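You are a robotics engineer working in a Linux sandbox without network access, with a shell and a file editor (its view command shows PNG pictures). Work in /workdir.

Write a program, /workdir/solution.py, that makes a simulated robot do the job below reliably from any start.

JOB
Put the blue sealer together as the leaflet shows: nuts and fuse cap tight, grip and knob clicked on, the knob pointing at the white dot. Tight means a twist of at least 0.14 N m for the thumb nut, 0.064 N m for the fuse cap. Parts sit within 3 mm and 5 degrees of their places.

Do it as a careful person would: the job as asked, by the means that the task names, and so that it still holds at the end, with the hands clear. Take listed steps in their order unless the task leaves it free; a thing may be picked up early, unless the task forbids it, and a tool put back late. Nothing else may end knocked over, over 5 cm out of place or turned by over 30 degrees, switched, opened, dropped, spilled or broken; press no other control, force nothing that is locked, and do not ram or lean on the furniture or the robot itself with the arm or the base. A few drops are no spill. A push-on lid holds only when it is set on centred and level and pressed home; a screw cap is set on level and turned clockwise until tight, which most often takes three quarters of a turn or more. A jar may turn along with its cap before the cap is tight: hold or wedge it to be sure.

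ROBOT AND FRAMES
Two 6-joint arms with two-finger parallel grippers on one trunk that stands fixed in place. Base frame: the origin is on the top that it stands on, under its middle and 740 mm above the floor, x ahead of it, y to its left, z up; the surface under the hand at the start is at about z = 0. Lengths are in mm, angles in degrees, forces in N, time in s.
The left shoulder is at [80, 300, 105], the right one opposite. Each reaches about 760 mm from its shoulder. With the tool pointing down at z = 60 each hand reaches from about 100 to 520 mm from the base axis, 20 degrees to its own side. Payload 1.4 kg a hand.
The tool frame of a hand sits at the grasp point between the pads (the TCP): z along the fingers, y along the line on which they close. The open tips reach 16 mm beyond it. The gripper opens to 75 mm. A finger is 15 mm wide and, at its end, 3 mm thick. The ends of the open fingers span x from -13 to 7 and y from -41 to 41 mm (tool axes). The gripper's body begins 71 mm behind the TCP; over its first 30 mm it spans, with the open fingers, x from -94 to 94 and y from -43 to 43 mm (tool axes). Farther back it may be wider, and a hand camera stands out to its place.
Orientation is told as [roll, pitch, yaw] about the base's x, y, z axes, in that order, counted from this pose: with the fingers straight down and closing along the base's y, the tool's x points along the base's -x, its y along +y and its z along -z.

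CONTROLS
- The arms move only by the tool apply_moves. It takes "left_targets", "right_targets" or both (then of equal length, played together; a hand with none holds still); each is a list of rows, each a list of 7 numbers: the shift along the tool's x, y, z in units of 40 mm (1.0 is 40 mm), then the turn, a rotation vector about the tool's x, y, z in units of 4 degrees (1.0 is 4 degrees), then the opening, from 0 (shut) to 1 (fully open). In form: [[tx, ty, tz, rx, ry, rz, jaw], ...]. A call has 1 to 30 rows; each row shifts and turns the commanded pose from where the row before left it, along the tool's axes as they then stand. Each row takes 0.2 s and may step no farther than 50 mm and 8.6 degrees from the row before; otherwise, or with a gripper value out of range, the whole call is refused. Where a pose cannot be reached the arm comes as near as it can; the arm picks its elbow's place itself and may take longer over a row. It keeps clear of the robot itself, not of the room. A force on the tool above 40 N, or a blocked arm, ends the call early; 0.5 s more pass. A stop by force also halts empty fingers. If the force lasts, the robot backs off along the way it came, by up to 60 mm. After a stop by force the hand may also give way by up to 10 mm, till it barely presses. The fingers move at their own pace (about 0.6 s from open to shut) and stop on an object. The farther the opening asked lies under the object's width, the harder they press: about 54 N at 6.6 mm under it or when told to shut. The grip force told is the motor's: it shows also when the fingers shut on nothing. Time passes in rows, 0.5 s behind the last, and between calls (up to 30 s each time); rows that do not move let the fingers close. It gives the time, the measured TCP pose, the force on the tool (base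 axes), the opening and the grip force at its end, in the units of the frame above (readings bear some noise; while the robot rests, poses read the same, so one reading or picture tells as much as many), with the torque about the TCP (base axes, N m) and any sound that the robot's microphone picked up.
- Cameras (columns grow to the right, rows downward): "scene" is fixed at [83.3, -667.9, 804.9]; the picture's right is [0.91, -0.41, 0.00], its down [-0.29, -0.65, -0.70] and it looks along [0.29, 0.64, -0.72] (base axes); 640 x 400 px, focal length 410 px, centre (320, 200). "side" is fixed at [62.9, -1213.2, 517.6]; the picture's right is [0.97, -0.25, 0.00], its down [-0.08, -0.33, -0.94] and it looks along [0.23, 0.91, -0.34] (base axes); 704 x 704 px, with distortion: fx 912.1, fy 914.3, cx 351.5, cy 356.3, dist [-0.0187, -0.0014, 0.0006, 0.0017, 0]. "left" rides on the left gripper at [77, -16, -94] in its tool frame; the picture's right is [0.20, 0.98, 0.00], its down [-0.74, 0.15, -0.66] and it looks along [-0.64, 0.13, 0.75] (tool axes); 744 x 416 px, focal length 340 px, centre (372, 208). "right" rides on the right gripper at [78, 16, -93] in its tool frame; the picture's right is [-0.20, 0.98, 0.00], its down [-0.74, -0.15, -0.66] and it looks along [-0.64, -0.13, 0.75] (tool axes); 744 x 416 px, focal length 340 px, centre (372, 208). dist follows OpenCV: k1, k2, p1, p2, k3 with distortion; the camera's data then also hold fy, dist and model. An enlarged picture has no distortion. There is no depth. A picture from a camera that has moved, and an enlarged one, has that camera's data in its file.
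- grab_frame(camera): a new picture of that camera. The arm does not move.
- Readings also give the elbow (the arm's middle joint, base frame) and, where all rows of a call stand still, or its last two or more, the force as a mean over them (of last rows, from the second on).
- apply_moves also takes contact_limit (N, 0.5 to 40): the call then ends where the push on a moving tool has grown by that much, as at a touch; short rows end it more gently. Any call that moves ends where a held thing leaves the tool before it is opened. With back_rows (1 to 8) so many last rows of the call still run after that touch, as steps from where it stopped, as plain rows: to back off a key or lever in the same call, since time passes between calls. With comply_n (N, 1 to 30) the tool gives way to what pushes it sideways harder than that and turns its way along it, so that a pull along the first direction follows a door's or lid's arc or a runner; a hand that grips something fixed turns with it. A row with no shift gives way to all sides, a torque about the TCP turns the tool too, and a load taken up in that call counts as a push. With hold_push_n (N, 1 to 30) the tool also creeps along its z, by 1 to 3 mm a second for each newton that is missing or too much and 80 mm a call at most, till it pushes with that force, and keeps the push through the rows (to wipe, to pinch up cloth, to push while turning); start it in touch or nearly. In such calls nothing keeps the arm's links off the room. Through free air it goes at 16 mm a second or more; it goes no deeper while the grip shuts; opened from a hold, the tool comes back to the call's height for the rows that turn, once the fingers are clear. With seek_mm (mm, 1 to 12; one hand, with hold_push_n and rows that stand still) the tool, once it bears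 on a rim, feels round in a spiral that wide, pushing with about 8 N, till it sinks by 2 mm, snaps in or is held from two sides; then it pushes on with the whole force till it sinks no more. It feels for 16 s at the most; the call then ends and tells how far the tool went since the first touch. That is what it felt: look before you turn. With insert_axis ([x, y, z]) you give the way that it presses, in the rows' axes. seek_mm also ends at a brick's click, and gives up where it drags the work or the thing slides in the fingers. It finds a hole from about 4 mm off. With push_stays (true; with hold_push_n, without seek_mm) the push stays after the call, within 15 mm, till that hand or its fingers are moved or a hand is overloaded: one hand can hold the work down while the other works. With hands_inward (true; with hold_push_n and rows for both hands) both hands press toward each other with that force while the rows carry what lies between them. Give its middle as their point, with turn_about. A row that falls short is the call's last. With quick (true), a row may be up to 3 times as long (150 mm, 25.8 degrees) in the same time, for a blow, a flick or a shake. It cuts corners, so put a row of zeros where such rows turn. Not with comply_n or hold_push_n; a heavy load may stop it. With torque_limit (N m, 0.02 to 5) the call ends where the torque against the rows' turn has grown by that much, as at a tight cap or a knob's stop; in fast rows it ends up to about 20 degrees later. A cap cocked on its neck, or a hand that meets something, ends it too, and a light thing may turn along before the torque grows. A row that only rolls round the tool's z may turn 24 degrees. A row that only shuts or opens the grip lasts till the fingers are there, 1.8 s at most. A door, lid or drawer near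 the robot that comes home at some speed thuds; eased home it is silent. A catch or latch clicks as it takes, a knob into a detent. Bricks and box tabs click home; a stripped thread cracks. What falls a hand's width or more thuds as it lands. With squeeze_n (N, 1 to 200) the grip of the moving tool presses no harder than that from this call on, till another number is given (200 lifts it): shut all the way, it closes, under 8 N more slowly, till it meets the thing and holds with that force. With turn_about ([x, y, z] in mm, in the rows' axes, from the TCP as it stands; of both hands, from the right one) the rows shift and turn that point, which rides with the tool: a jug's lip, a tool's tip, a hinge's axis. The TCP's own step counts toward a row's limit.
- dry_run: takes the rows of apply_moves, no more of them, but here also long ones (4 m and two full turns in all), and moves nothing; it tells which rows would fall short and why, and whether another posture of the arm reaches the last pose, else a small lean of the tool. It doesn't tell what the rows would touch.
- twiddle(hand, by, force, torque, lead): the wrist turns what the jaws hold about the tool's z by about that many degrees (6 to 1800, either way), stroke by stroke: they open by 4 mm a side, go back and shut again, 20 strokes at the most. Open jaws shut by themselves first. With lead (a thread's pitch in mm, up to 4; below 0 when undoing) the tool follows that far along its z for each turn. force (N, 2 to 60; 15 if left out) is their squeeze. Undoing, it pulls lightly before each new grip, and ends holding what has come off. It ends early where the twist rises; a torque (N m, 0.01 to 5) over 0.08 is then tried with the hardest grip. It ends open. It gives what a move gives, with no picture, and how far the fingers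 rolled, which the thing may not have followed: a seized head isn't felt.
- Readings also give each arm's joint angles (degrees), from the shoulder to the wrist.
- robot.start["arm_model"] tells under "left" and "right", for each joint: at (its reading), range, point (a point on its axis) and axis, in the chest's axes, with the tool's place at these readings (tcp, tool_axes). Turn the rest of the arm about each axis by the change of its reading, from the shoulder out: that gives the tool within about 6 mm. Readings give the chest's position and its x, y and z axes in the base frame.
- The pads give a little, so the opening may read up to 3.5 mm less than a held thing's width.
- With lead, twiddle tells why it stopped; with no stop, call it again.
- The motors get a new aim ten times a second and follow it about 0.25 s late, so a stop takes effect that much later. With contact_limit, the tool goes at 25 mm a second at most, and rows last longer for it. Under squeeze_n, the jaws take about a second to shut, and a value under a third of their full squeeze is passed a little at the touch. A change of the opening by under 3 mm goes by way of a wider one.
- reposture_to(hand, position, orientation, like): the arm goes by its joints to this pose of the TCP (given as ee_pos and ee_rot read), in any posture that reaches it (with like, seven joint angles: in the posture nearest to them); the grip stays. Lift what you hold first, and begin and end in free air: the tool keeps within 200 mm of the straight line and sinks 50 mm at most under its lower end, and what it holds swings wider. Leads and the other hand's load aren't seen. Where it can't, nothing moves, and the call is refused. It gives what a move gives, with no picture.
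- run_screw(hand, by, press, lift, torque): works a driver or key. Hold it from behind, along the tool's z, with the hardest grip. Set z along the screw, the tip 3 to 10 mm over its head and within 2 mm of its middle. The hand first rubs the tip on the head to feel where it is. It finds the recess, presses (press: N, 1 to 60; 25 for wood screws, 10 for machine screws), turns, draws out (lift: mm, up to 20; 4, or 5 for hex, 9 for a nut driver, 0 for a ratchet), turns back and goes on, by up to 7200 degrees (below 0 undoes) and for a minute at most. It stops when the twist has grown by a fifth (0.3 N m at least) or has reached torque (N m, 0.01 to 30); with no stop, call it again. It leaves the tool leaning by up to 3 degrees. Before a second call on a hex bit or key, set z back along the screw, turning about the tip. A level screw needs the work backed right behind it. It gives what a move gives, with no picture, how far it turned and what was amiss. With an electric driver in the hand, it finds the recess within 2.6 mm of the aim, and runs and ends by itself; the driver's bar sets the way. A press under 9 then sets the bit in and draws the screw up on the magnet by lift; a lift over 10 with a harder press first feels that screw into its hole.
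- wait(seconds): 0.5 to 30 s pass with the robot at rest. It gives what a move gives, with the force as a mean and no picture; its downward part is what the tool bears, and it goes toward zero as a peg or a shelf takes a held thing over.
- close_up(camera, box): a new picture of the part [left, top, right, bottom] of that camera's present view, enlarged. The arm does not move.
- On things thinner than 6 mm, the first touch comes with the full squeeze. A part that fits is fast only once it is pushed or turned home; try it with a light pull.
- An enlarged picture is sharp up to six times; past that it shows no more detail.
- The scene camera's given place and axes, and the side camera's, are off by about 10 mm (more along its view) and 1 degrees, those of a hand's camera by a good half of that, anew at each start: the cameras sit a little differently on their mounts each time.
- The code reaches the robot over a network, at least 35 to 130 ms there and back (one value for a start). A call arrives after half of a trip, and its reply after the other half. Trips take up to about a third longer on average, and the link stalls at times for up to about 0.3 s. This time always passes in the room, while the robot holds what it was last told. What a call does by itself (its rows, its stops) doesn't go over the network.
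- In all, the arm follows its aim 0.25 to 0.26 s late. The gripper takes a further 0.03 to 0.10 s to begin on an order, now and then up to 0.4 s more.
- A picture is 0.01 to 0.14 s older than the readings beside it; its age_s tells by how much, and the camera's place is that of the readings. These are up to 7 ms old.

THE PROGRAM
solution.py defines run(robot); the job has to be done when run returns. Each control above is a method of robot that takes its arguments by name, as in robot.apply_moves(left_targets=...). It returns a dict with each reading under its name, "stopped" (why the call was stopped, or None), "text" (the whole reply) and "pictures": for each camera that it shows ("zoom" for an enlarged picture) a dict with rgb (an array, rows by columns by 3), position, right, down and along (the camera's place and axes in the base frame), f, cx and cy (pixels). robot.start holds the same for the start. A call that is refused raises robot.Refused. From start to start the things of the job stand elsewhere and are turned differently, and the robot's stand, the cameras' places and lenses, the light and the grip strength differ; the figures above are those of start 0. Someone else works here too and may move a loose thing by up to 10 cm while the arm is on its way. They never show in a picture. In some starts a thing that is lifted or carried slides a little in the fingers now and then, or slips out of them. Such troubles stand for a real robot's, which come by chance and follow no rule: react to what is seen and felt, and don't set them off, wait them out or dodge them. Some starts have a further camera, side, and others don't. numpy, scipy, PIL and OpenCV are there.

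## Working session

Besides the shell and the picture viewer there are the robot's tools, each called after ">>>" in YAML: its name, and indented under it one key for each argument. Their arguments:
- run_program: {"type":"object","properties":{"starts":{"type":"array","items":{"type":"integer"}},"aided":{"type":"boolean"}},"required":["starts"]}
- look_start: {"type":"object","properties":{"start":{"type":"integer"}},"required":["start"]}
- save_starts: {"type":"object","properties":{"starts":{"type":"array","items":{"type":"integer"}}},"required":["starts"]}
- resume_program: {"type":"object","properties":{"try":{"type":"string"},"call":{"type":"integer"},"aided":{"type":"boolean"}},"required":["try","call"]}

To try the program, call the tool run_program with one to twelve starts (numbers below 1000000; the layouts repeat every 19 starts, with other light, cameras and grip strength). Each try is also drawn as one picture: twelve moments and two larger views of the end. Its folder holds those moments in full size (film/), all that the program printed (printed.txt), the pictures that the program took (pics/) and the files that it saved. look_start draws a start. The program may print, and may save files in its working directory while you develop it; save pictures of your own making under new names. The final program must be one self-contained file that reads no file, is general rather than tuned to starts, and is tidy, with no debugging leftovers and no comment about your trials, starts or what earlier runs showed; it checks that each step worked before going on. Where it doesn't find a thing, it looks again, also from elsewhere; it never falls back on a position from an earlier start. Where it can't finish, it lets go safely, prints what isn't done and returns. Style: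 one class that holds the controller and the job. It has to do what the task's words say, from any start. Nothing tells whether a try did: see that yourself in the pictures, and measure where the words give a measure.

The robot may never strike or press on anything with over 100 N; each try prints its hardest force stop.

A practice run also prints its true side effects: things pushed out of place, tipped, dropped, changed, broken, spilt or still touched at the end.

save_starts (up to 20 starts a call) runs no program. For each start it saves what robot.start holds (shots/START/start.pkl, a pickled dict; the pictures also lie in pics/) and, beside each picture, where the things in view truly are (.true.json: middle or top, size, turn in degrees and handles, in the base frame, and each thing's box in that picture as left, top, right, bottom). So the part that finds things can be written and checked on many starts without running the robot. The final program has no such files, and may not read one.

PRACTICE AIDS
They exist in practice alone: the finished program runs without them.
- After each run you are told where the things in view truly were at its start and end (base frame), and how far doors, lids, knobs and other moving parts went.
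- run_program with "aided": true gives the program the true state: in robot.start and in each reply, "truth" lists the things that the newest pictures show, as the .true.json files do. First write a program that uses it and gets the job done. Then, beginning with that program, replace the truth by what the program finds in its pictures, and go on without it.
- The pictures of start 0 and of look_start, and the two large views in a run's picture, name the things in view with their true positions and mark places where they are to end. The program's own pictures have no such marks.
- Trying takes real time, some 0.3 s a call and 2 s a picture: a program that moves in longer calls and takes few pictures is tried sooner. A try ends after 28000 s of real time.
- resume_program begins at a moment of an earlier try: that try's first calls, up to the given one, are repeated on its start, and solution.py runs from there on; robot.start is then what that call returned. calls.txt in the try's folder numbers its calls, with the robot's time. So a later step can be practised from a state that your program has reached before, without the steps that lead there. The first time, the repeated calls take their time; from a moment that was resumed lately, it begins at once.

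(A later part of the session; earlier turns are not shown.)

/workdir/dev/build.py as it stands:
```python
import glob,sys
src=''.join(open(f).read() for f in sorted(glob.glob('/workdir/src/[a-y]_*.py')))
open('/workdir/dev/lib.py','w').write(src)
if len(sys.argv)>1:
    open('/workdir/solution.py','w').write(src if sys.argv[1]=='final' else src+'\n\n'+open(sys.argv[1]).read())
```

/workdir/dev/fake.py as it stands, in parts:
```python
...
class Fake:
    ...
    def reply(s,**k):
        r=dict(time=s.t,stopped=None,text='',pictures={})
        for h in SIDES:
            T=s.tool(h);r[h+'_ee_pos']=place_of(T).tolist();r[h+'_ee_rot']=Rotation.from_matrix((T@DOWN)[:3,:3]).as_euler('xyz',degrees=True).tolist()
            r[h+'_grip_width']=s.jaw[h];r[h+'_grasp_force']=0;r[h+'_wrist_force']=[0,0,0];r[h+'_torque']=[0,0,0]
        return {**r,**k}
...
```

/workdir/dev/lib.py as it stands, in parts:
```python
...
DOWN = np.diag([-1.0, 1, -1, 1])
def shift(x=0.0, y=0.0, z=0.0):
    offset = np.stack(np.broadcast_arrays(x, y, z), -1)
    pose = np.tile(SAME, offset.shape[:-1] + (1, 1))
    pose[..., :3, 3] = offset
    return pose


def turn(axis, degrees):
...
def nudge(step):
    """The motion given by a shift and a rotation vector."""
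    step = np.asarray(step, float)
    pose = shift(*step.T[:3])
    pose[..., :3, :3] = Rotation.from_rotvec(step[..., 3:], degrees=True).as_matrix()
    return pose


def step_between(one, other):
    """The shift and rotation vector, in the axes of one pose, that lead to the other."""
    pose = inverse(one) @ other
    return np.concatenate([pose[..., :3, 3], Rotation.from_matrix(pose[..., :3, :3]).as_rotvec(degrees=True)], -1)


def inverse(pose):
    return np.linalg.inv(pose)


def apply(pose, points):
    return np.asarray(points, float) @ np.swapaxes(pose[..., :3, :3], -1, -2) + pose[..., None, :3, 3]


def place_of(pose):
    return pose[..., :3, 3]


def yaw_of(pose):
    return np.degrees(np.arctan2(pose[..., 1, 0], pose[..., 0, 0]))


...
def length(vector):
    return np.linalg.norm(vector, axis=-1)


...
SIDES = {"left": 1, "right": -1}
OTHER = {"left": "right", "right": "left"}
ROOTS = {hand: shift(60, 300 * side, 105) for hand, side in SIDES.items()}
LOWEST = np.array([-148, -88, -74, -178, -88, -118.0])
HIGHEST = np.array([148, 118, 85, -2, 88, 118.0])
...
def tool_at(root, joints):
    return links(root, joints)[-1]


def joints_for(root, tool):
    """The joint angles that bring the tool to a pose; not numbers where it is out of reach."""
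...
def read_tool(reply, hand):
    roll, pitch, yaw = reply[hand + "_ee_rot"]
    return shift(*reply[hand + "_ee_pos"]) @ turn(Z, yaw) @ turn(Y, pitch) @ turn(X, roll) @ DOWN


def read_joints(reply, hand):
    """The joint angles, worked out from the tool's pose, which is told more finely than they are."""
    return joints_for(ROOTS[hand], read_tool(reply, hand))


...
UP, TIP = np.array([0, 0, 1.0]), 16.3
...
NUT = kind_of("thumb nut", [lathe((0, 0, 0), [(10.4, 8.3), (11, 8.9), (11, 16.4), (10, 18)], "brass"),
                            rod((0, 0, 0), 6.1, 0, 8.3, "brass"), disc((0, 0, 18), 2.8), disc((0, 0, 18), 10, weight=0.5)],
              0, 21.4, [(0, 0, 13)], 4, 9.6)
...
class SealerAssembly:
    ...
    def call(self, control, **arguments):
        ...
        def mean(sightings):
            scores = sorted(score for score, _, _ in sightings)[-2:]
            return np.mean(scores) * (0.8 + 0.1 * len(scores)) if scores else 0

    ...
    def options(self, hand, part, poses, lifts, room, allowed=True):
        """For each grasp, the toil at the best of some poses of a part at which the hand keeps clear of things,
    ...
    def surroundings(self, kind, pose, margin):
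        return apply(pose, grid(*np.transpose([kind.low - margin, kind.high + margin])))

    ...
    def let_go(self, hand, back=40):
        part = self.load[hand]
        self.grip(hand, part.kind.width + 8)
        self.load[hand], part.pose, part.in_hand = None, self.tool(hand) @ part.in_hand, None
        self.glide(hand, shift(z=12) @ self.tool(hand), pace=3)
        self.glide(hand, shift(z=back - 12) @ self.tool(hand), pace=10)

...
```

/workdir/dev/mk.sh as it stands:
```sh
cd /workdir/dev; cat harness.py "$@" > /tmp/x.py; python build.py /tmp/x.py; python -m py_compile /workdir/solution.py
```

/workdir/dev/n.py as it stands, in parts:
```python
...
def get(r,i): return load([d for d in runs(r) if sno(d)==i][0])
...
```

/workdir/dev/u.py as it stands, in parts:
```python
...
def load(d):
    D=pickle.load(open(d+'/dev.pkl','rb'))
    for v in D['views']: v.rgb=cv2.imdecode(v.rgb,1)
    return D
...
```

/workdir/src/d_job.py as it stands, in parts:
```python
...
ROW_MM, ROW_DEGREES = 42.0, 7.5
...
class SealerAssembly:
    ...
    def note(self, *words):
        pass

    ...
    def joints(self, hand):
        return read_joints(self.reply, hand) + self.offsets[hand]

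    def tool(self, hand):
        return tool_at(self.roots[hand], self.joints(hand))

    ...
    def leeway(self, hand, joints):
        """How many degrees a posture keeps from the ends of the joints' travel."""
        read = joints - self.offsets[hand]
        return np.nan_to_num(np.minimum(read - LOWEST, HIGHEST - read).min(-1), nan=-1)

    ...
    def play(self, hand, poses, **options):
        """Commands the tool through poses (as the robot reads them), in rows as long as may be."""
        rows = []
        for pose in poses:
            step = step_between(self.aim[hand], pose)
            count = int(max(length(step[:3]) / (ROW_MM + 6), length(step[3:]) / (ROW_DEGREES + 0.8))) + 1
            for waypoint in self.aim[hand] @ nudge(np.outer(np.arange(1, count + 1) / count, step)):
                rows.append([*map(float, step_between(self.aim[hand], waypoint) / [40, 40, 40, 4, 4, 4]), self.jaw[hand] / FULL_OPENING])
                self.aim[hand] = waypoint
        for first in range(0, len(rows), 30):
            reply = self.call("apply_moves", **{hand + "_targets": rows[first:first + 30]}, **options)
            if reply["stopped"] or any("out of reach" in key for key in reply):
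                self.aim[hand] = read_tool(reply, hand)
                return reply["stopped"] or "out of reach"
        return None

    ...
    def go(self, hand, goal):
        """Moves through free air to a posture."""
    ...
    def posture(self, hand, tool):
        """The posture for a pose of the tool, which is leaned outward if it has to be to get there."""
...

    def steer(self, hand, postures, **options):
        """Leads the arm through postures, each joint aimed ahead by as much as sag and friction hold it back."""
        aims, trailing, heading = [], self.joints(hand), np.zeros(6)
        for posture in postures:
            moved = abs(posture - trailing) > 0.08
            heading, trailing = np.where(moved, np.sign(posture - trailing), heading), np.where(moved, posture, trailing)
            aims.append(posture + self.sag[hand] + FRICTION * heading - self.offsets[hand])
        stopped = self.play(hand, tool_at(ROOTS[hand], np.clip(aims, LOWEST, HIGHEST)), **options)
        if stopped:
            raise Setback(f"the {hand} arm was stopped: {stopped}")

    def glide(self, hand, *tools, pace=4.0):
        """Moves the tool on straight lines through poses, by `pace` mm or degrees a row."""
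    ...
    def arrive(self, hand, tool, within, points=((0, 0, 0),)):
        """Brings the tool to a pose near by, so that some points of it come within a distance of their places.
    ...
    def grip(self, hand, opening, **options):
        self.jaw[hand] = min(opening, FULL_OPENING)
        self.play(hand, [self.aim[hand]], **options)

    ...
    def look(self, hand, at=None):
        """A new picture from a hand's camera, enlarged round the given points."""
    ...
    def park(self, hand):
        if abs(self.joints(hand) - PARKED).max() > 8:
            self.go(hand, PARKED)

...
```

View /workdir/runs/017_start0/film.png

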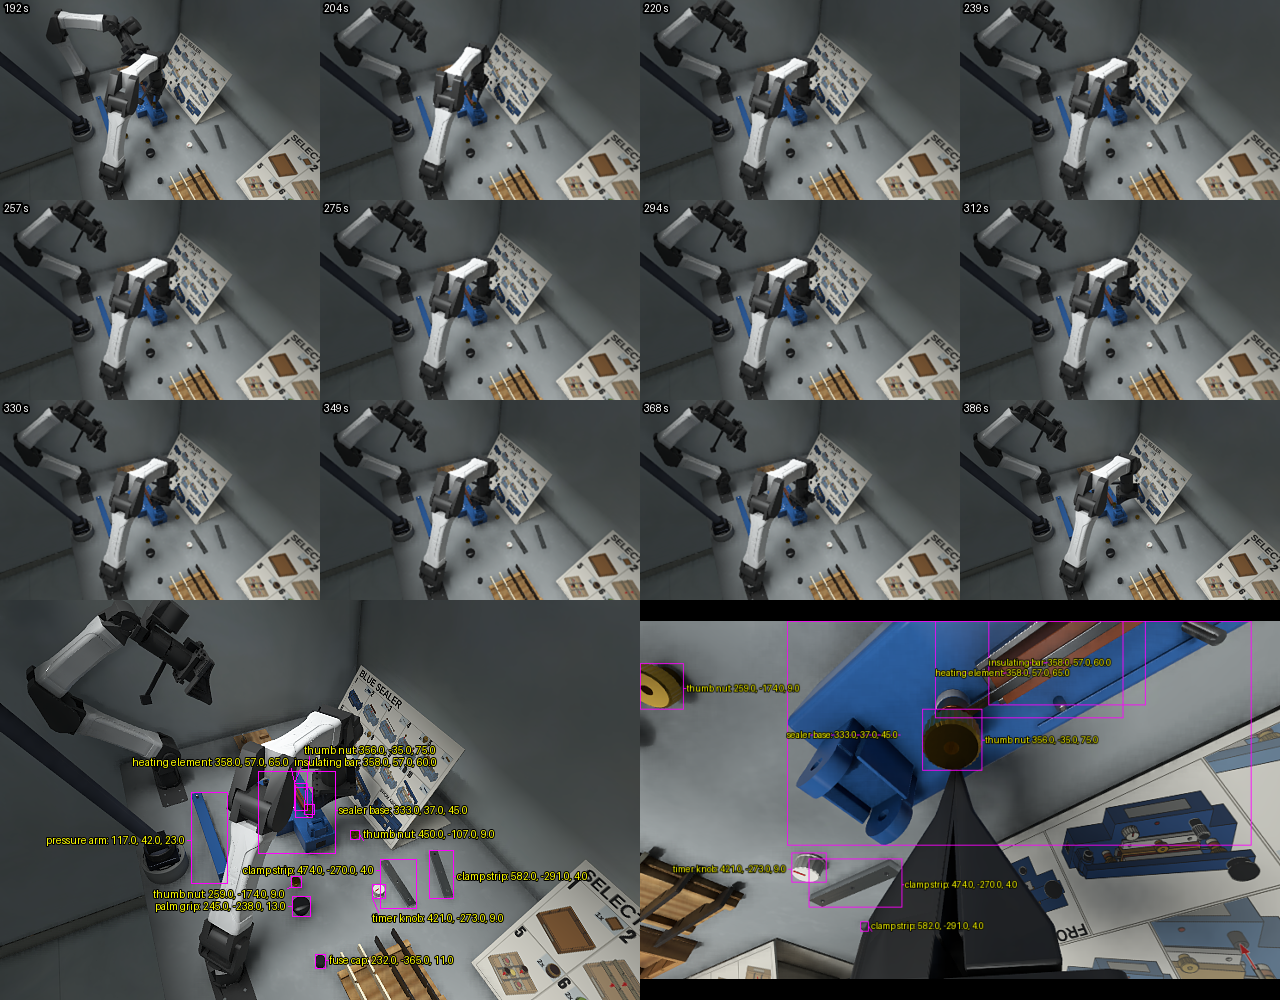

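```bash
cd /workdir; python - <<'E'
p='src/d_job.py';s=open(p).read()
s=s.replace("""        rows = []
        for pose in poses:
            step = step_between(self.aim[hand], pose)
            count = int(max(length(step[:3]) / (ROW_MM + 6), length(step[3:]) / (ROW_DEGREES + 0.8))) + 1
""","""        rows, stretch = [], 3 if options.get("quick") else 1
        for pose in poses:
            step = step_between(self.aim[hand], pose)
            count = int(max(length(step[:3]) / (ROW_MM + 6), length(step[3:]) / (ROW_DEGREES + 0.8)) / stretch) + 1
""")
s=s.replace("""    def steer(self, hand, postures, **options):
        \"\"\"Leads the arm through postures, each joint aimed ahead by as much as sag and friction hold it back.\"\"\"
""","""    def lead(self, hand, postures, **options):
        \"\"\"Leads the arm through postures, each joint aimed ahead by as much as sag and friction hold it back.
        Tells why it was stopped, if it was.\"\"\"
""")
s=s.replace("""        stopped = self.play(hand, tool_at(ROOTS[hand], np.clip(aims, LOWEST, HIGHEST)), **options)
        if stopped:
""","""        return self.play(hand, tool_at(ROOTS[hand], np.clip(aims, LOWEST, HIGHEST)), **options)

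    def steer(self, hand, postures, **options):
        stopped = self.lead(hand, postures, **options)
        if stopped:
""")
open(p,'w').write(s)
E
cat > dev/x6.py <<'E'
def state(s,hand,tag,axis):
    r=s.reply;lag=joints_for(ROOTS[hand],s.aim[hand])-read_joints(r,hand);L=inverse(axis)@s.tool(hand)
    tip=apply(L,[(0,0,TIP)])[0]
    s.note('st',tag,'tip',tip,'yaw',round(float(yaw_of(L)),1),'lag6',round(float(lag[5]),1),'T',r[hand+'_torque'],r[hand+'_grip_width'],r[hand+'_grasp_force'],r.get('heard'),(r['stopped'] or '')[:60])
def experiment(s):
    hand,goal=s.more['hand'],s.more['goal'];part=s.load[hand]
    s.let_go(hand,25);s.parts.remove(part);s.park(OTHER[hand])
    axis=s.base@goal
    yaws=np.arange(540,-540,-7.5)
    def tools(yaws,z): return axis@shift(z=z)@turn(Z,yaws)@DOWN@shift(z=-TIP)
    def js(yaws,z): return joints_for(s.roots[hand],tools(yaws,z))
    J=js(yaws,14);ok=s.leeway(hand,J)>4
    runs=np.split(np.arange(len(yaws)),np.flatnonzero(np.diff(ok))+1);best=max([r for r in runs if ok[r[0]]],key=len);yaws=yaws[best]
    s.jaw[hand]=32;mid=yaws[len(yaws)//2]
    s.go(hand,s.posture(hand,tools(mid,36)));s.arrive(hand,tools(mid,24),1)
    s.glide(hand,tools(mid,14))
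    z=14;at=mid
    for k in range(14):
        s.steer(hand,js(np.r_[np.arange(at,yaws[0],22.5),yaws[0]],z),quick=True);state(s,hand,'back',axis)
        s.sag[hand]+=(js(yaws[0],z)-s.joints(hand))/2
        s.grip(hand,0,squeeze_n=10)
        stopped=s.lead(hand,js(np.r_[np.arange(yaws[0],yaws[-1],-22.5),yaws[-1]],z),torque_limit=.1,quick=True);state(s,hand,f'turned{k}',axis)
        at=yaws[0]-(yaws[0]-yaw_of(inverse(axis)@s.tool(hand)@DOWN)+20)%360+20
        s.grip(hand,32);z=max(10.5,z-.8*(yaws[0]-at)/360)
        if stopped and k>6: break
    s.look(hand,s.surroundings(NUT,axis,12))
    s.steer(hand,js(np.linspace(at,mid+40,12),z));s.steer(hand,js(np.linspace(mid+40,mid+30,3),z));s.grip(hand,0,squeeze_n=200);state(s,hand,'shut',axis)
    for a in np.r_[np.arange(1,16),np.arange(17,70,2)]:
        st=s.lead(hand,js(np.array([mid+30-a]*2),z));state(s,hand,f'step{a}',axis)
        if st or s.reply.get('heard') or abs(s.reply[hand+'_torque'][2])>1.3: break
    s.grip(hand,32)
    s.glide(hand,shift(z=30)@s.tool(hand))
E
sh dev/mk.sh x4.py x6.py
```

```text
(no output)
```

>>> resume_program:
  try: "015_start0"
  call: 173

```text
start 0: the program ran to its end; ended at 356 s after 97 calls; force stops 0; side effects: none; picture: runs/018_start0/film.png
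truly, at the start (base frame, mm): sealer base middle [333.0, 37.0, 45.0], turned -91.0 degrees; insulating bar middle [208.0, 308.0, 7.0], turned -57.0 degrees; heating element middle [378.0, 318.0, 18.0], turned -91.0 degrees; strip cover middle [542.0, 327.0, 8.0], turned -136.0 degrees; clamp strip middle [582.0, -291.0, 4.0], turned -111.0 degrees; clamp strip middle [474.0, -270.0, 4.0], turned 87.0 degrees; fuse middle [314.0, 379.0, 24.0], turned 89.0 degrees; pressure arm middle [117.0, 42.0, 23.0], turned -91.0 degrees; hinge pin middle [204.0, 144.0, 7.0], turned 135.0 degrees; thumb nut middle [259.0, -174.0, 9.0], turned -91.0 degrees; thumb nut middle [176.0, -105.0, 9.0], turned 105.0 degrees; thumb nut middle [450.0, -107.0, 9.0], turned 159.0 degrees; thumb nut middle [422.0, -195.0, 9.0], turned -112.0 degrees; fuse cap middle [232.0, -365.0, 11.0], turned -101.0 degrees; timer knob middle [421.0, -273.0, 9.0], turned -80.0 degrees; palm grip middle [245.0, -238.0, 13.0], turned 89.0 degrees
truly, at the end (base frame, mm): sealer base middle [333.0, 37.0, 45.0], turned -91.0 degrees; insulating bar middle [358.0, 57.0, 59.0], turned -92.0 degrees; heating element middle [358.0, 57.0, 65.0], turned 88.0 degrees; strip cover middle [542.0, 327.0, 8.0], turned -136.0 degrees; clamp strip middle [582.0, -291.0, 4.0], turned -111.0 degrees; clamp strip middle [474.0, -270.0, 4.0], turned 87.0 degrees; fuse middle [314.0, 379.0, 24.0], turned 89.0 degrees; pressure arm middle [117.0, 42.0, 23.0], turned -91.0 degrees; hinge pin middle [204.0, 144.0, 7.0], turned 135.0 degrees; thumb nut middle [259.0, -174.0, 9.0], turned -91.0 degrees; thumb nut middle [176.0, -105.0, 9.0], turned 105.0 degrees; thumb nut middle [450.0, -107.0, 9.0], turned 159.0 degrees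; thumb nut middle [355.0, -35.0, 75.0], turned 1.0 degrees; fuse cap middle [232.0, -365.0, 11.0], turned -101.0 degrees; timer knob middle [421.0, -273.0, 9.0], turned -80.0 degrees; palm grip middle [245.0, -238.0, 13.0], turned 89.0 degrees
sim 356 cpu 2 real 278 {'apply_moves': 276, 'close_up': 1} calls 270
```

```bash
cd /workdir/dev; export OMP_NUM_THREADS=1; python - <<'E'
from n import *
D=get(18,0)
for n in D['notes']:
    if n[2]=='st': print(n[0],round(n[1]),*n[3:])
E
```

```text
183 211 back tip [ 0.8 -0.1 12.1] yaw -60.2 lag6 0.6 T [-0.02, 0.0, -0.04] 31.8 0.0 None 
185 216 turned0 tip [-0.7 -0.7 11.8] yaw 68.0 lag6 -0.6 T [-0.06, 0.03, 0.02] 20.9 10.2 None 
187 220 back tip [ 1.   1.3 12.2] yaw -59.8 lag6 0.3 T [0.02, 0.01, 0.0] 31.7 0.1 None 
189 226 turned1 tip [-1.  -1.1 11.3] yaw 68.1 lag6 -0.9 T [0.02, -0.06, 0.02] 21.5 9.2 None 
191 230 back tip [-0.3  0.3 11.8] yaw -60.1 lag6 0.5 T [-0.04, -0.02, -0.01] 32.0 0.1 None 
193 236 turned2 tip [-0.6 -0.7 11.4] yaw 68.2 lag6 -0.8 T [-0.02, -0.11, 0.03] 20.8 13.4 None 
195 240 back tip [ 0.6  1.3 12.7] yaw -60.0 lag6 0.6 T [0.0, -0.02, -0.03] 31.8 0.1 None 
197 245 turned3 tip [-0.4 -1.  12. ] yaw 68.3 lag6 -1.0 T [-0.02, -0.01, 0.04] 20.6 9.5 None 
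199 249 back tip [-0.   0.1 11.9] yaw -60.0 lag6 0.6 T [0.0, 0.01, -0.03] 31.3 0.1 None 
201 254 turned4 tip [-0.7 -1.1 11.2] yaw 68.2 lag6 -0.8 T [0.01, -0.06, 0.0] 21.4 6.2 None 
203 258 back tip [-0.3 -1.4 12. ] yaw -60.0 lag6 0.3 T [0.04, 0.03, -0.03] 32.3 0.1 None 
205 263 turned5 tip [-0.8 -0.5 11.3] yaw 68.2 lag6 -0.7 T [0.03, -0.08, 0.06] 20.7 13.2 None 
207 267 back tip [-0.5  0.2 10.6] yaw -59.9 lag6 0.4 T [0.0, 0.0, -0.02] 31.3 0.0 None 
209 272 turned6 tip [-0.8 -1.6 10.1] yaw 68.3 lag6 -1.1 T [0.03, -0.09, 0.04] 20.7 10.3 None 
211 276 back tip [ 0.1  0.4 10.9] yaw -60.0 lag6 0.5 T [-0.03, 0.01, -0.03] 31.9 0.1 None 
213 281 turned7 tip [-0.9 -0.9 10.1] yaw 68.0 lag6 -0.8 T [0.0, -0.1, 0.01] 21.3 11.7 None 
215 285 back tip [-0.9  0.8 11. ] yaw -60.0 lag6 0.6 T [-0.01, 0.0, -0.01] 32.5 0.0 None 
217 290 turned8 tip [-0.3 -0.3 10.4] yaw 68.7 lag6 -1.1 T [0.0, 0.02, 0.11] 21.6 8.8 None 
219 295 back tip [ 0.8  0.6 10.6] yaw -60.0 lag6 0.6 T [-0.02, -0.04, -0.05] 32.1 0.0 None 
221 299 turned9 tip [-1.1 -1.6 10.3] yaw 85.4 lag6 0.0 T [0.0, 0.05, -0.14] 21.5 9.2 None stopped in row 12 (right hand): the torque grew by the amoun
226 308 shut tip [-0.1 -1.7 13.3] yaw -149.3 lag6 -1.1 T [0.03, 0.01, 0.04] 20.7 53.5 None 
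227 309 step1 tip [ 0.2 -0.4 13.2] yaw -149.3 lag6 -1.8 T [0.06, 0.13, 0.06] 20.7 54.1 None 
228 310 step2 tip [ 0.  -1.4 13.1] yaw -149.8 lag6 -2.4 T [0.02, 0.17, 0.12] 20.7 54.0 None 
229 311 step3 tip [-0.  -1.3 12.9] yaw -150.6 lag6 -2.5 T [0.06, 0.21, 0.18] 20.7 54.0 None 
230 312 step4 tip [ 0.  -1.3 12.9] yaw -151.3 lag6 -2.8 T [0.07, 0.24, 0.15] 20.7 54.2 None 
231 313 step5 tip [-0.  -1.6 12.9] yaw -152.2 lag6 -2.9 T [0.04, 0.26, 0.22] 20.7 54.4 None 
232 314 step6 tip [ 0.1 -1.5 13. ] yaw -153.2 lag6 -2.8 T [0.03, 0.01, 0.22] 20.7 54.1 None 
233 315 step7 tip [-0.1 -1.6 13. ] yaw -154.1 lag6 -3.0 T [-0.03, 0.03, 0.22] 20.7 54.3 None 
234 316 step8 tip [ 0.  -1.8 12.9] yaw -155.2 lag6 -2.9 T [0.06, 0.24, 0.24] 20.7 53.7 None 
235 318 step9 tip [-0.  -1.7 12.9] yaw -156.1 lag6 -2.9 T [0.0, 0.19, 0.25] 20.7 53.8 None 
236 318 step10 tip [ 0.  -1.7 13. ] yaw -157.2 lag6 -2.9 T [0.03, 0.04, 0.22] 20.7 54.3 None 
237 320 step11 tip [ 0.1 -1.8 13.1] yaw -158.0 lag6 -3.0 T [0.05, 0.22, 0.27] 20.7 54.7 None 
238 321 step12 tip [-0.  -1.7 12.9] yaw -158.9 lag6 -3.1 T [0.0, 0.04, 0.25] 20.7 54.2 None 
239 322 step13 tip [-0.2 -1.9 12.8] yaw -159.8 lag6 -3.2 T [0.04, -0.09, 0.27] 20.7 53.7 None 
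240 323 step14 tip [-0.  -1.8 12.9] yaw -160.9 lag6 -3.1 T [-0.05, 0.06, 0.29] 20.7 54.4 None 
241 324 step15 tip [ 0.  -1.7 12.9] yaw -161.8 lag6 -3.2 T [0.04, 0.13, 0.26] 20.7 53.7 None 
242 325 step17 tip [ 0.1 -1.7 12.9] yaw -163.6 lag6 -3.4 T [0.04, 0.09, 0.26] 20.7 53.5 None 
243 326 step19 tip [ 0.2 -1.8 12.9] yaw -165.8 lag6 -3.3 T [-0.12, -0.03, 0.31] 20.7 54.1 None 
244 327 step21 tip [ 0.3 -2.  13.1] yaw -167.4 lag6 -3.6 T [0.04, 0.14, 0.33] 20.7 54.1 None 
245 328 step23 tip [ 0.3 -1.8 12.9] yaw -169.5 lag6 -3.5 T [0.11, 0.12, 0.34] 20.7 54.0 None 
246 329 step25 tip [ 0.2 -1.6 12.8] yaw -171.3 lag6 -3.7 T [-0.02, 0.09, 0.35] 20.7 54.0 None 
247 330 step27 tip [ 0.4 -1.9 13. ] yaw -173.3 lag6 -3.6 T [0.13, 0.05, 0.38] 20.7 54.3 None 
248 331 step29 tip [ 0.3 -1.9 13.3] yaw -175.2 lag6 -3.8 T [-0.03, 0.05, 0.33] 20.7 54.2 None 
249 332 step31 tip [ 0.  -2.1 13.3] yaw -177.0 lag6 -4.0 T [0.12, 0.07, 0.37] 20.7 54.0 None 
250 333 step33 tip [ 0.2 -1.9 13.1] yaw -178.9 lag6 -4.0 T [0.09, 0.07, 0.39] 20.7 54.1 None 
251 334 step35 tip [ 0.2 -1.7 13.3] yaw 178.9 lag6 -3.9 T [-0.02, 0.0, 0.41] 20.7 54.2 None 
252 335 step37 tip [ 0.3 -2.  13.2] yaw 177.3 lag6 -4.2 T [0.2, 0.13, 0.5] 20.7 53.9 None 
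253 336 step39 tip [ 0.1 -1.9 13.3] yaw 175.3 lag6 -4.2 T [0.04, -0.03, 0.51] 20.7 54.1 None 
254 337 step41 tip [ 0.5 -2.3 13.4] yaw 173.5 lag6 -4.4 T [0.09, 0.02, 0.49] 20.7 54.9 None 
255 338 step43 tip [ 0.5 -2.2 13.5] yaw 171.6 lag6 -4.5 T [0.05, 0.06, 0.55] 20.7 53.9 None 
256 339 step45 tip [ 0.5 -2.2 13.4] yaw 169.8 lag6 -4.7 T [0.11, 0.07, 0.55] 20.7 53.9 None 
257 340 step47 tip [ 0.5 -2.1 13.4] yaw 168.2 lag6 -5.1 T [0.0, 0.01, 0.51] 20.7 54.0 None 
258 342 step49 tip [ 0.5 -2.1 13.4] yaw 166.1 lag6 -5.0 T [-0.04, 0.01, 0.58] 20.7 54.4 None 
259 343 step51 tip [ 0.3 -2.3 13.3] yaw 164.4 lag6 -5.3 T [0.22, 0.08, 0.61] 20.7 54.2 None 
260 344 step53 tip [ 0.  -2.3 13.3] yaw 162.3 lag6 -5.1 T [0.06, 0.07, 0.6] 20.8 53.6 None 
261 345 step55 tip [ 0.5 -1.9 13.4] yaw 160.2 lag6 -5.1 T [-0.01, 0.0, 0.56] 20.8 54.0 None 
262 346 step57 tip [ 0.5 -2.4 13.2] yaw 158.0 lag6 -4.8 T [0.08, 0.0, 0.58] 20.7 54.4 None 
263 347 step59 tip [ 0.7 -2.4 13.3] yaw 155.9 lag6 -4.8 T [-0.07, -0.08, 0.5] 20.7 54.2 None 
264 348 step61 tip [ 0.7 -2.8 13.3] yaw 153.6 lag6 -4.5 T [0.05, -0.01, 0.47] 20.6 54.2 None 
265 349 step63 tip [ 0.6 -2.6 13.4] yaw 151.1 lag6 -4.2 T [0.06, -0.02, 0.42] 20.6 54.0 None 
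266 350 step65 tip [ 0.8 -2.8 13.3] yaw 149.2 lag6 -4.2 T [0.03, -0.01, 0.45] 20.5 53.9 None 
267 351 step67 tip [ 0.3 -2.6 13.2] yaw 146.7 lag6 -3.9 T [0.07, 0.03, 0.37] 20.6 53.7 None 
268 352 step69 tip [ 0.2 -2.9 13.2] yaw 144.8 lag6 -3.9 T [0.0, 0.04, 0.35] 20.5 54.0 None 
```

```bash
cd /workdir/dev; export OMP_NUM_THREADS=1; cat > k3.py <<'E'
from u import *
def jac(root,q):
    T=tool_at(root,q);P=tool_at(root,q+np.eye(6)*.01);st=step_between(T,P)/np.radians(.01)
    return np.c_[st[:,:3]@T[:3,:3].T/1000,np.radians(st[:,3:])@T[:3,:3].T]
A=[];B=[]
for d in runs(15,14):
    D=pickle.load(open(d+'/dev.pkl','rb'));aim={h:read_tool(D['start'],h) for h in SIDES}
    for name,k,r in D['log']:
        if name not in('apply_moves','close_up','grab_frame') or 'hold_push_n' in k: break
        if name!='apply_moves': continue
        for h in SIDES:
            if h+'_targets' not in k: continue
            for row in k[h+'_targets']: aim[h]=aim[h]@nudge(np.array(row[:6])*[40,40,40,4,4,4])
            if r['stopped']: aim[h]=read_tool(r,h);continue
            q=read_joints(r,h);lag=joints_for(ROOTS[h],aim[h])-q
            if np.isfinite(lag).all(): A.append(lag);B.append(jac(ROOTS[h],q)@np.r_[r[h+'_wrist_force'],r[h+'_torque']])
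A=np.array(A);B=np.array(B);print(A.shape)
for j in range(6):
    c=np.polyfit(A[:,j],B[:,j],1);print(j,c,'Nm/rad',c[0]*57.3,'r',np.corrcoef(A[:,j],B[:,j])[0,1].round(2),A[:,j].std().round(2),B[:,j].std().round(2),A[:,j].mean().round(2))
E
python k3.py
```

```text
(374, 6)
0 [-0.07 -0.01] Nm/rad -3.9742131912498984 r -0.1 0.31 0.21 0.2
1 [-0.08 -0.01] Nm/rad -4.757067739990572 r -0.14 0.6 0.37 0.2
2 [-0.32  0.02] Nm/rad -18.467149624407202 r -0.52 0.71 0.44 0.01
3 [0.1  0.06] Nm/rad 5.694785800270213 r 0.22 0.58 0.26 -0.11
4 [-0.03 -0.01] Nm/rad -1.6584683644122449 r -0.13 0.44 0.1 -0.08
5 [-0.02  0.  ] Nm/rad -1.1518975615312637 r -0.15 0.35 0.05 0.06
```

```bash
cd /workdir; cat > dev/x7.py <<'E'
def experiment(s):
    hand,goal=s.more['hand'],s.more['goal'];part=s.load[hand]
    s.let_go(hand,35);s.parts.remove(part);s.park(OTHER[hand]);s.jaw[hand]=0
    for at,yaw,tilt in (((28,-55,0),90,0),((-20,-55,0),170,15)):
        T=s.base@shift(*at)@turn(Z,yaw)@turn(Y,-tilt)@DOWN@shift(z=-TIP)
        s.go(hand,s.posture(hand,shift(z=40)@T));s.arrive(hand,shift(z=12)@T,1);s.glide(hand,T)
        for d in [(0,0,-k) for k in (3,6,10,15,20,25)]+[(5,0,-25),(-5,0,-25),(0,5,-25),(0,-5,-25),(0,0,-15),(0,0,-8),(0,0,0)]:
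            st=s.lead(hand,[s.posture(hand,shift(*d)@T)]*4)
            s.note('press',d,read_joints(s.reply,hand),joints_for(ROOTS[hand],s.aim[hand]),np.r_[s.reply[hand+'_wrist_force'],s.reply[hand+'_torque']],step_between(T@DOWN,s.tool(hand)@DOWN),st)
            if st: break
        s.glide(hand,shift(z=40)@T)
    s.go(hand,s.posture(hand,shift(z=40)@T));s.glide(hand,T)
    r=s.call('apply_moves',**{hand+'_targets':[[0,0,0,0,0,0,0]]*20},hold_push_n=20);print(r['text'])
    r=s.call('wait',seconds=1);print(r[hand+'_ee_pos'],r[hand+'_wrist_force'],place_of(s.aim[hand]))
    s.glide(hand,shift(z=40)@T);print(s.reply[hand+'_ee_pos'],place_of(s.aim[hand]))
E
sh dev/mk.sh x4.py x7.py
```

```text
(no output)
```

>>> resume_program:
  try: "015_start0"
  call: 173

```text
start 0: the program ran to its end; ended at 270 s after 43 calls; force stops 0; side effects: ss case is still touched; picture: runs/019_start0/film.png
truly, at the start (base frame, mm): sealer base middle [333.0, 37.0, 45.0], turned -91.0 degrees; insulating bar middle [208.0, 308.0, 7.0], turned -57.0 degrees; heating element middle [378.0, 318.0, 18.0], turned -91.0 degrees; strip cover middle [542.0, 327.0, 8.0], turned -136.0 degrees; clamp strip middle [582.0, -291.0, 4.0], turned -111.0 degrees; clamp strip middle [474.0, -270.0, 4.0], turned 87.0 degrees; fuse middle [314.0, 379.0, 24.0], turned 89.0 degrees; pressure arm middle [117.0, 42.0, 23.0], turned -91.0 degrees; hinge pin middle [204.0, 144.0, 7.0], turned 135.0 degrees; thumb nut middle [259.0, -174.0, 9.0], turned -91.0 degrees; thumb nut middle [176.0, -105.0, 9.0], turned 105.0 degrees; thumb nut middle [450.0, -107.0, 9.0], turned 159.0 degrees; thumb nut middle [422.0, -195.0, 9.0], turned -112.0 degrees; fuse cap middle [232.0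, -365.0, 11.0], turned -101.0 degrees; timer knob middle [421.0, -273.0, 9.0], turned -80.0 degrees; palm grip middle [245.0, -238.0, 13.0], turned 89.0 degrees
truly, at the end (base frame, mm): sealer base middle [333.0, 37.0, 45.0], turned -91.0 degrees; insulating bar middle [358.0, 57.0, 60.0], turned -91.0 degrees; heating element middle [358.0, 57.0, 65.0], turned 89.0 degrees; strip cover middle [542.0, 327.0, 8.0], turned -136.0 degrees; clamp strip middle [582.0, -291.0, 4.0], turned -111.0 degrees; clamp strip middle [474.0, -270.0, 4.0], turned 87.0 degrees; fuse middle [314.0, 379.0, 24.0], turned 89.0 degrees; pressure arm middle [117.0, 42.0, 23.0], turned -91.0 degrees; hinge pin middle [204.0, 144.0, 7.0], turned 135.0 degrees; thumb nut middle [259.0, -174.0, 9.0], turned -91.0 degrees; thumb nut middle [176.0, -105.0, 9.0], turned 105.0 degrees; thumb nut middle [450.0, -107.0, 9.0], turned 159.0 degrees; thumb nut middle [355.0, -35.0, 80.0], turned -84.0 degrees; fuse cap middle [232.0, -365.0, 11.0], turned -101.0 degrees; timer knob middle [421.0, -273.0, 9.0], turned -80.0 degrees; palm grip middle [245.0, -238.0, 13.0], turned 89.0 degrees
time: 265.0
left_ee_pos: [211.7, 304.4, 261.7]
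left_ee_rot: [0.5, -44.5, 0.2]
left_wrist_force: [0.0, 0.1, -0.3]
left_mean force: [0.13, -0.24, -0.13]
left_torque: [-0.01, -0.01, -0.01]
left_grip_width: 74.9
left_grasp_force: 0.0
left_joint angles: [-2.5, -45.5, 0.0, 105.7, 75.3, 88.9, -1.6]
left_elbow: [-107.2, 294.1, 290.4]
right_ee_pos: [296.9, 78.2, 68.0]
right_ee_rot: [1.1, -16.6, 75.1]
right_wrist_force: [-0.6, -4.1, 18.6]
right_mean force: [-0.91, -2.66, 15.92]
right_torque: [-0.16, 0.08, 0.01]
right_grip_width: 0.0
right_grasp_force: 41.8
right_joint angles: [57.3, 34.8, 0.0, 71.4, 58.4, 83.9, -17.1]
right_elbow: [150.9, -154.5, 322.6]
right joints allow a turn about the tool's z of: [140.0, -100.0]
chest position: [-0.1, -0.0, 105.0]
chest axes: [[1.0, 0.0, 0.0002], [0.0, 1.0, 0.0], [-0.0002, 0.0, 1.0]]
[296.9, 78.2, 68.0] [-0.1, -4.1, 19.5] [297.8  77.7  63.7]
[300.4, 81.1, 70.3] [300.4  77.  107.8]
sim 270 cpu 2 real 105 {'apply_moves': 102, 'wait': 2} calls 216
```

```bash
cd /workdir/dev; export OMP_NUM_THREADS=1; cat > k4.py <<'E'
from n import *
def jac(root,q):
    T=tool_at(root,q);P=tool_at(root,q+np.eye(6)*.01);st=step_between(T,P)/np.radians(.01)
    return np.c_[st[:,:3]@T[:3,:3].T/1000,np.radians(st[:,3:])@T[:3,:3].T]
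D=get(19,0);A=[];B=[]
for n in D['notes']:
    if n[2]=='press':
        d,q,c,w,dev,st=n[3:];t=-jac(ROOTS['right'],q)@w;print(d,'dev',dev,'w',w[:3],'lag',c-q,'tau',t,st or '');A.append(c-q);B.append(t)
A=np.array(A);B=np.array(B)
np.set_printoptions(precision=2)
for j in range(6):
    c=np.polyfit(B[:,j],A[:,j],1);print(j,c,'Nm/rad',57.3/c[0],'r',np.corrcoef(A[:,j],B[:,j])[0,1].round(2))
E
python k4.py
```

```text
(0, 0, -3) dev [-0.9 -0.1 -1.2  0.   0.   0.3] w [-0.2  0.4  5. ] lag [ 0.1  0.3  1.3 -1.3 -0.  -0.2] tau [-0.2  1.9  1.2 -0.1 -0.2  0. ] 
(0, 0, -6) dev [-0.4 -0.5 -1.3  0.2 -0.2  0.2] w [0.9 1.1 5.8] lag [-0.1  0.6  1.5 -1.4  0.  -0.2] tau [ 0.   2.3  1.6  0.2 -0.2  0. ] 
(0, 0, -10) dev [-0.4 -0.5 -1.6  0.3 -0.3  0.2] w [2.9 1.1 7.5] lag [-0.1  0.8  2.  -2.1  0.  -0.2] tau [ 0.7  3.   2.3  0.4 -0.   0. ] 
(0, 0, -15) dev [-0.6 -0.5 -1.8  0.6 -0.4  0.1] w [2.4 1.2 9.7] lag [-0.1  1.3  2.3 -2.6 -0.1 -0.1] tau [ 0.5  3.8  2.8  0.3 -0.2  0.1] 
(0, 0, -20) dev [-0.8 -0.5 -2.2  1.  -0.3 -0. ] w [ 2.1  0.3 11. ] lag [ 0.   1.7  2.6 -3.  -0.7 -0.1] tau [ 0.6  4.3  2.9  0.1 -0.2  0. ] 
(0, 0, -25) dev [-1.2 -0.2 -2.5  1.3 -0.5  0.1] w [ 2.7  0.9 13.1] lag [ 0.2  2.3  2.9 -3.5 -0.8 -0.2] tau [ 0.7  5.1  3.6  0.3 -0.3  0. ] 
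(5, 0, -25) dev [ 1.1 -1.8 -2.8  1.5 -0.2  0.2] w [-1.4 -1.5  8.1] lag [-0.3  3.   1.6 -2.9 -1.1  0.4] tau [-0.   3.   1.4 -0.7 -0.3  0. ] 
(-5, 0, -25) dev [-1.3 -0.2 -2.4  2.  -0.7  0.1] w [ 2.2 -0.9 12.6] lag [ 0.8  2.2  3.1 -2.9 -1.  -0.8] tau [ 0.9  4.8  3.1 -0.1 -0.2 -0. ] 
(0, 5, -25) dev [-1.   0.2 -2.3  1.  -0.1  0.1] w [-1.1 -2.4  8.2] lag [ 0.7  2.6  1.4 -3.7 -0.9 -0.7] tau [ 0.2  3.   1.2 -0.8 -0.2 -0.1] 
(0, -5, -25) dev [ 1.2 -1.8 -2.2  2.2 -0.6  0.1] w [ 2.1 -0.2 11.3] lag [-0.1  2.1  3.3 -2.9 -1.2  0.4] tau [ 0.8  4.4  2.9  0.1 -0.2  0. ] 
(0, 0, -15) dev [-0.6 -0.5 -1.9  1.1  0.2  0.2] w [-1.4 -2.1  4.2] lag [ 0.4  1.2  1.4 -1.8 -1.1 -0.5] tau [ 0.1  1.6  0.4 -0.7 -0.1 -0.1] 
(0, 0, -8) dev [-0.7 -0.5 -1.5  0.7  0.   0.3] w [-1.8 -2.3  1.3] lag [ 0.3  1.   0.3 -1.  -0.8 -0.4] tau [-0.1  0.4 -0.4 -0.7 -0.  -0.1] 
(0, 0, 0) dev [-0.  -1.5  1.2  0.4 -0.3  0.3] w [-1.5 -1.  -0.8] lag [ 0.3  1.  -0.8  0.5 -0.4 -0.5] tau [-0.3 -0.3 -0.6 -0.4 -0.  -0.1] 
(0, 0, -3) dev [-0.1 -0.7  0.7 -0.1 -0.1 -0.1] w [0.5 1.3 2.8] lag [-0.1  0.4  1.1 -1.1  0.2  0.2] tau [-0.1  1.2  1.1  0.4 -0.  -0. ] 
(0, 0, -6) dev [ 0.4  1.   0.6 -0.3 -0.4  0. ] w [ 0.1 -0.4  5. ] lag [ 0.2  0.9  1.1 -1.2 -0.  -0. ] tau [ 0.1  2.1  1.3  0.  -0.   0. ] 
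(0, 0, -10) dev [-0.1 -0.5  0.5 -0.3 -0.4 -0. ] w [-0.3 -0.3  8.3] lag [-0.1  0.9  1.9 -2.   0.3  0.2] tau [-0.   3.5  2.1  0.  -0.   0.1] 
(0, 0, -15) dev [ 0.4  0.6  0.1 -0.3 -0.7 -0. ] w [-0.3 -0.6  8.7] lag [ 0.   1.3  2.3 -2.5  0.2  0. ] tau [ 0.   3.6  2.2 -0.  -0.   0. ] 
(0, 0, -20) dev [ 0.3  0.8 -0.1 -0.6 -1.1  0.2] w [-0.9 -1.  10.4] lag [-0.   1.9  2.3 -2.7  0.   0.3] tau [-0.1  4.2  2.4 -0.2 -0.1  0. ] 
(0, 0, -25) dev [-0.2  0.1 -0.3 -0.6 -1.4 -0. ] w [-1.2 -0.5 11.4] lag [-0.2  2.4  2.6 -3.2  0.3  0.4] tau [-0.3  4.7  2.8 -0.1 -0.1  0.1] 
(5, 0, -25) dev [-0.9 -1.2 -0.5 -0.7 -1.4 -0.1] w [-2.1 -1.8 10.1] lag [-0.5  3.1  1.4 -2.6  0.4  0.8] tau [-0.3  4.2  2.1 -0.4 -0.1  0.1] 
(-5, 0, -25) dev [-0.3  1.7 -0.4 -1.2 -2.1 -0.1] w [ 0.3 -1.3 11.4] lag [ 0.6  2.8  1.9 -2.1  0.2 -0.4] tau [0.4 4.7 2.9 0.  0.1 0. ] 
(0, 5, -25) dev [ 0.2  1.2 -0.6 -1.  -1.4 -0. ] w [-2.  -4.1  7.4] lag [ 0.2  3.5 -0.2 -2.4  0.6  0.3] tau [ 0.2  2.9  0.9 -0.9  0.1  0. ] 
(0, -5, -25) dev [-1.5 -0.9  0.1 -1.2 -2.8  0.1] w [-1.  -1.1 11.7] lag [-0.3  3.1  1.3 -1.2  0.3  0.6] tau [-0.1  4.8  2.9 -0.  -0.   0.1] 
(0, 0, -15) dev [-0.1  1.   0.1 -0.7 -1.7  0.3] w [-0.8 -2.5  3.6] lag [ 0.2  2.5 -0.7  0.1  0.2  0.2] tau [ 0.3  1.4  0.3 -0.5  0.1  0. ] 
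(0, 0, -8) dev [-0.5 -0.6  0.7 -0.6 -1.2 -0. ] w [-1.1 -1.9  1.8] lag [-0.1  1.9 -1.1  0.7 -0.  -0.1] tau [ 0.1  0.7 -0.  -0.5  0.   0. ] 
(0, 0, 0) dev [-0.5  0.8  2.1 -0.2 -0.3  0. ] w [-0.9 -1.5 -1. ] lag [ 0.   0.9 -1.1  0.6  0.2  0.2] tau [ 0.  -0.4 -0.7 -0.4  0.   0. ] 
0 [0.34 0.02] Nm/rad 167.8081477827429 r 0.39
1 [0.3  0.88] Nm/rad 190.11923782128062 r 0.53
2 [ 0.92 -0.13] Nm/rad 62.61534307025058 r 0.89
3 [-0.56 -1.95] Nm/rad -101.46898279928564 r -0.17
4 [2.93 0.04] Nm/rad 19.557913528407735 r 0.59
5 [ 4.73 -0.07] Nm/rad 12.107867709663013 r 0.69
```

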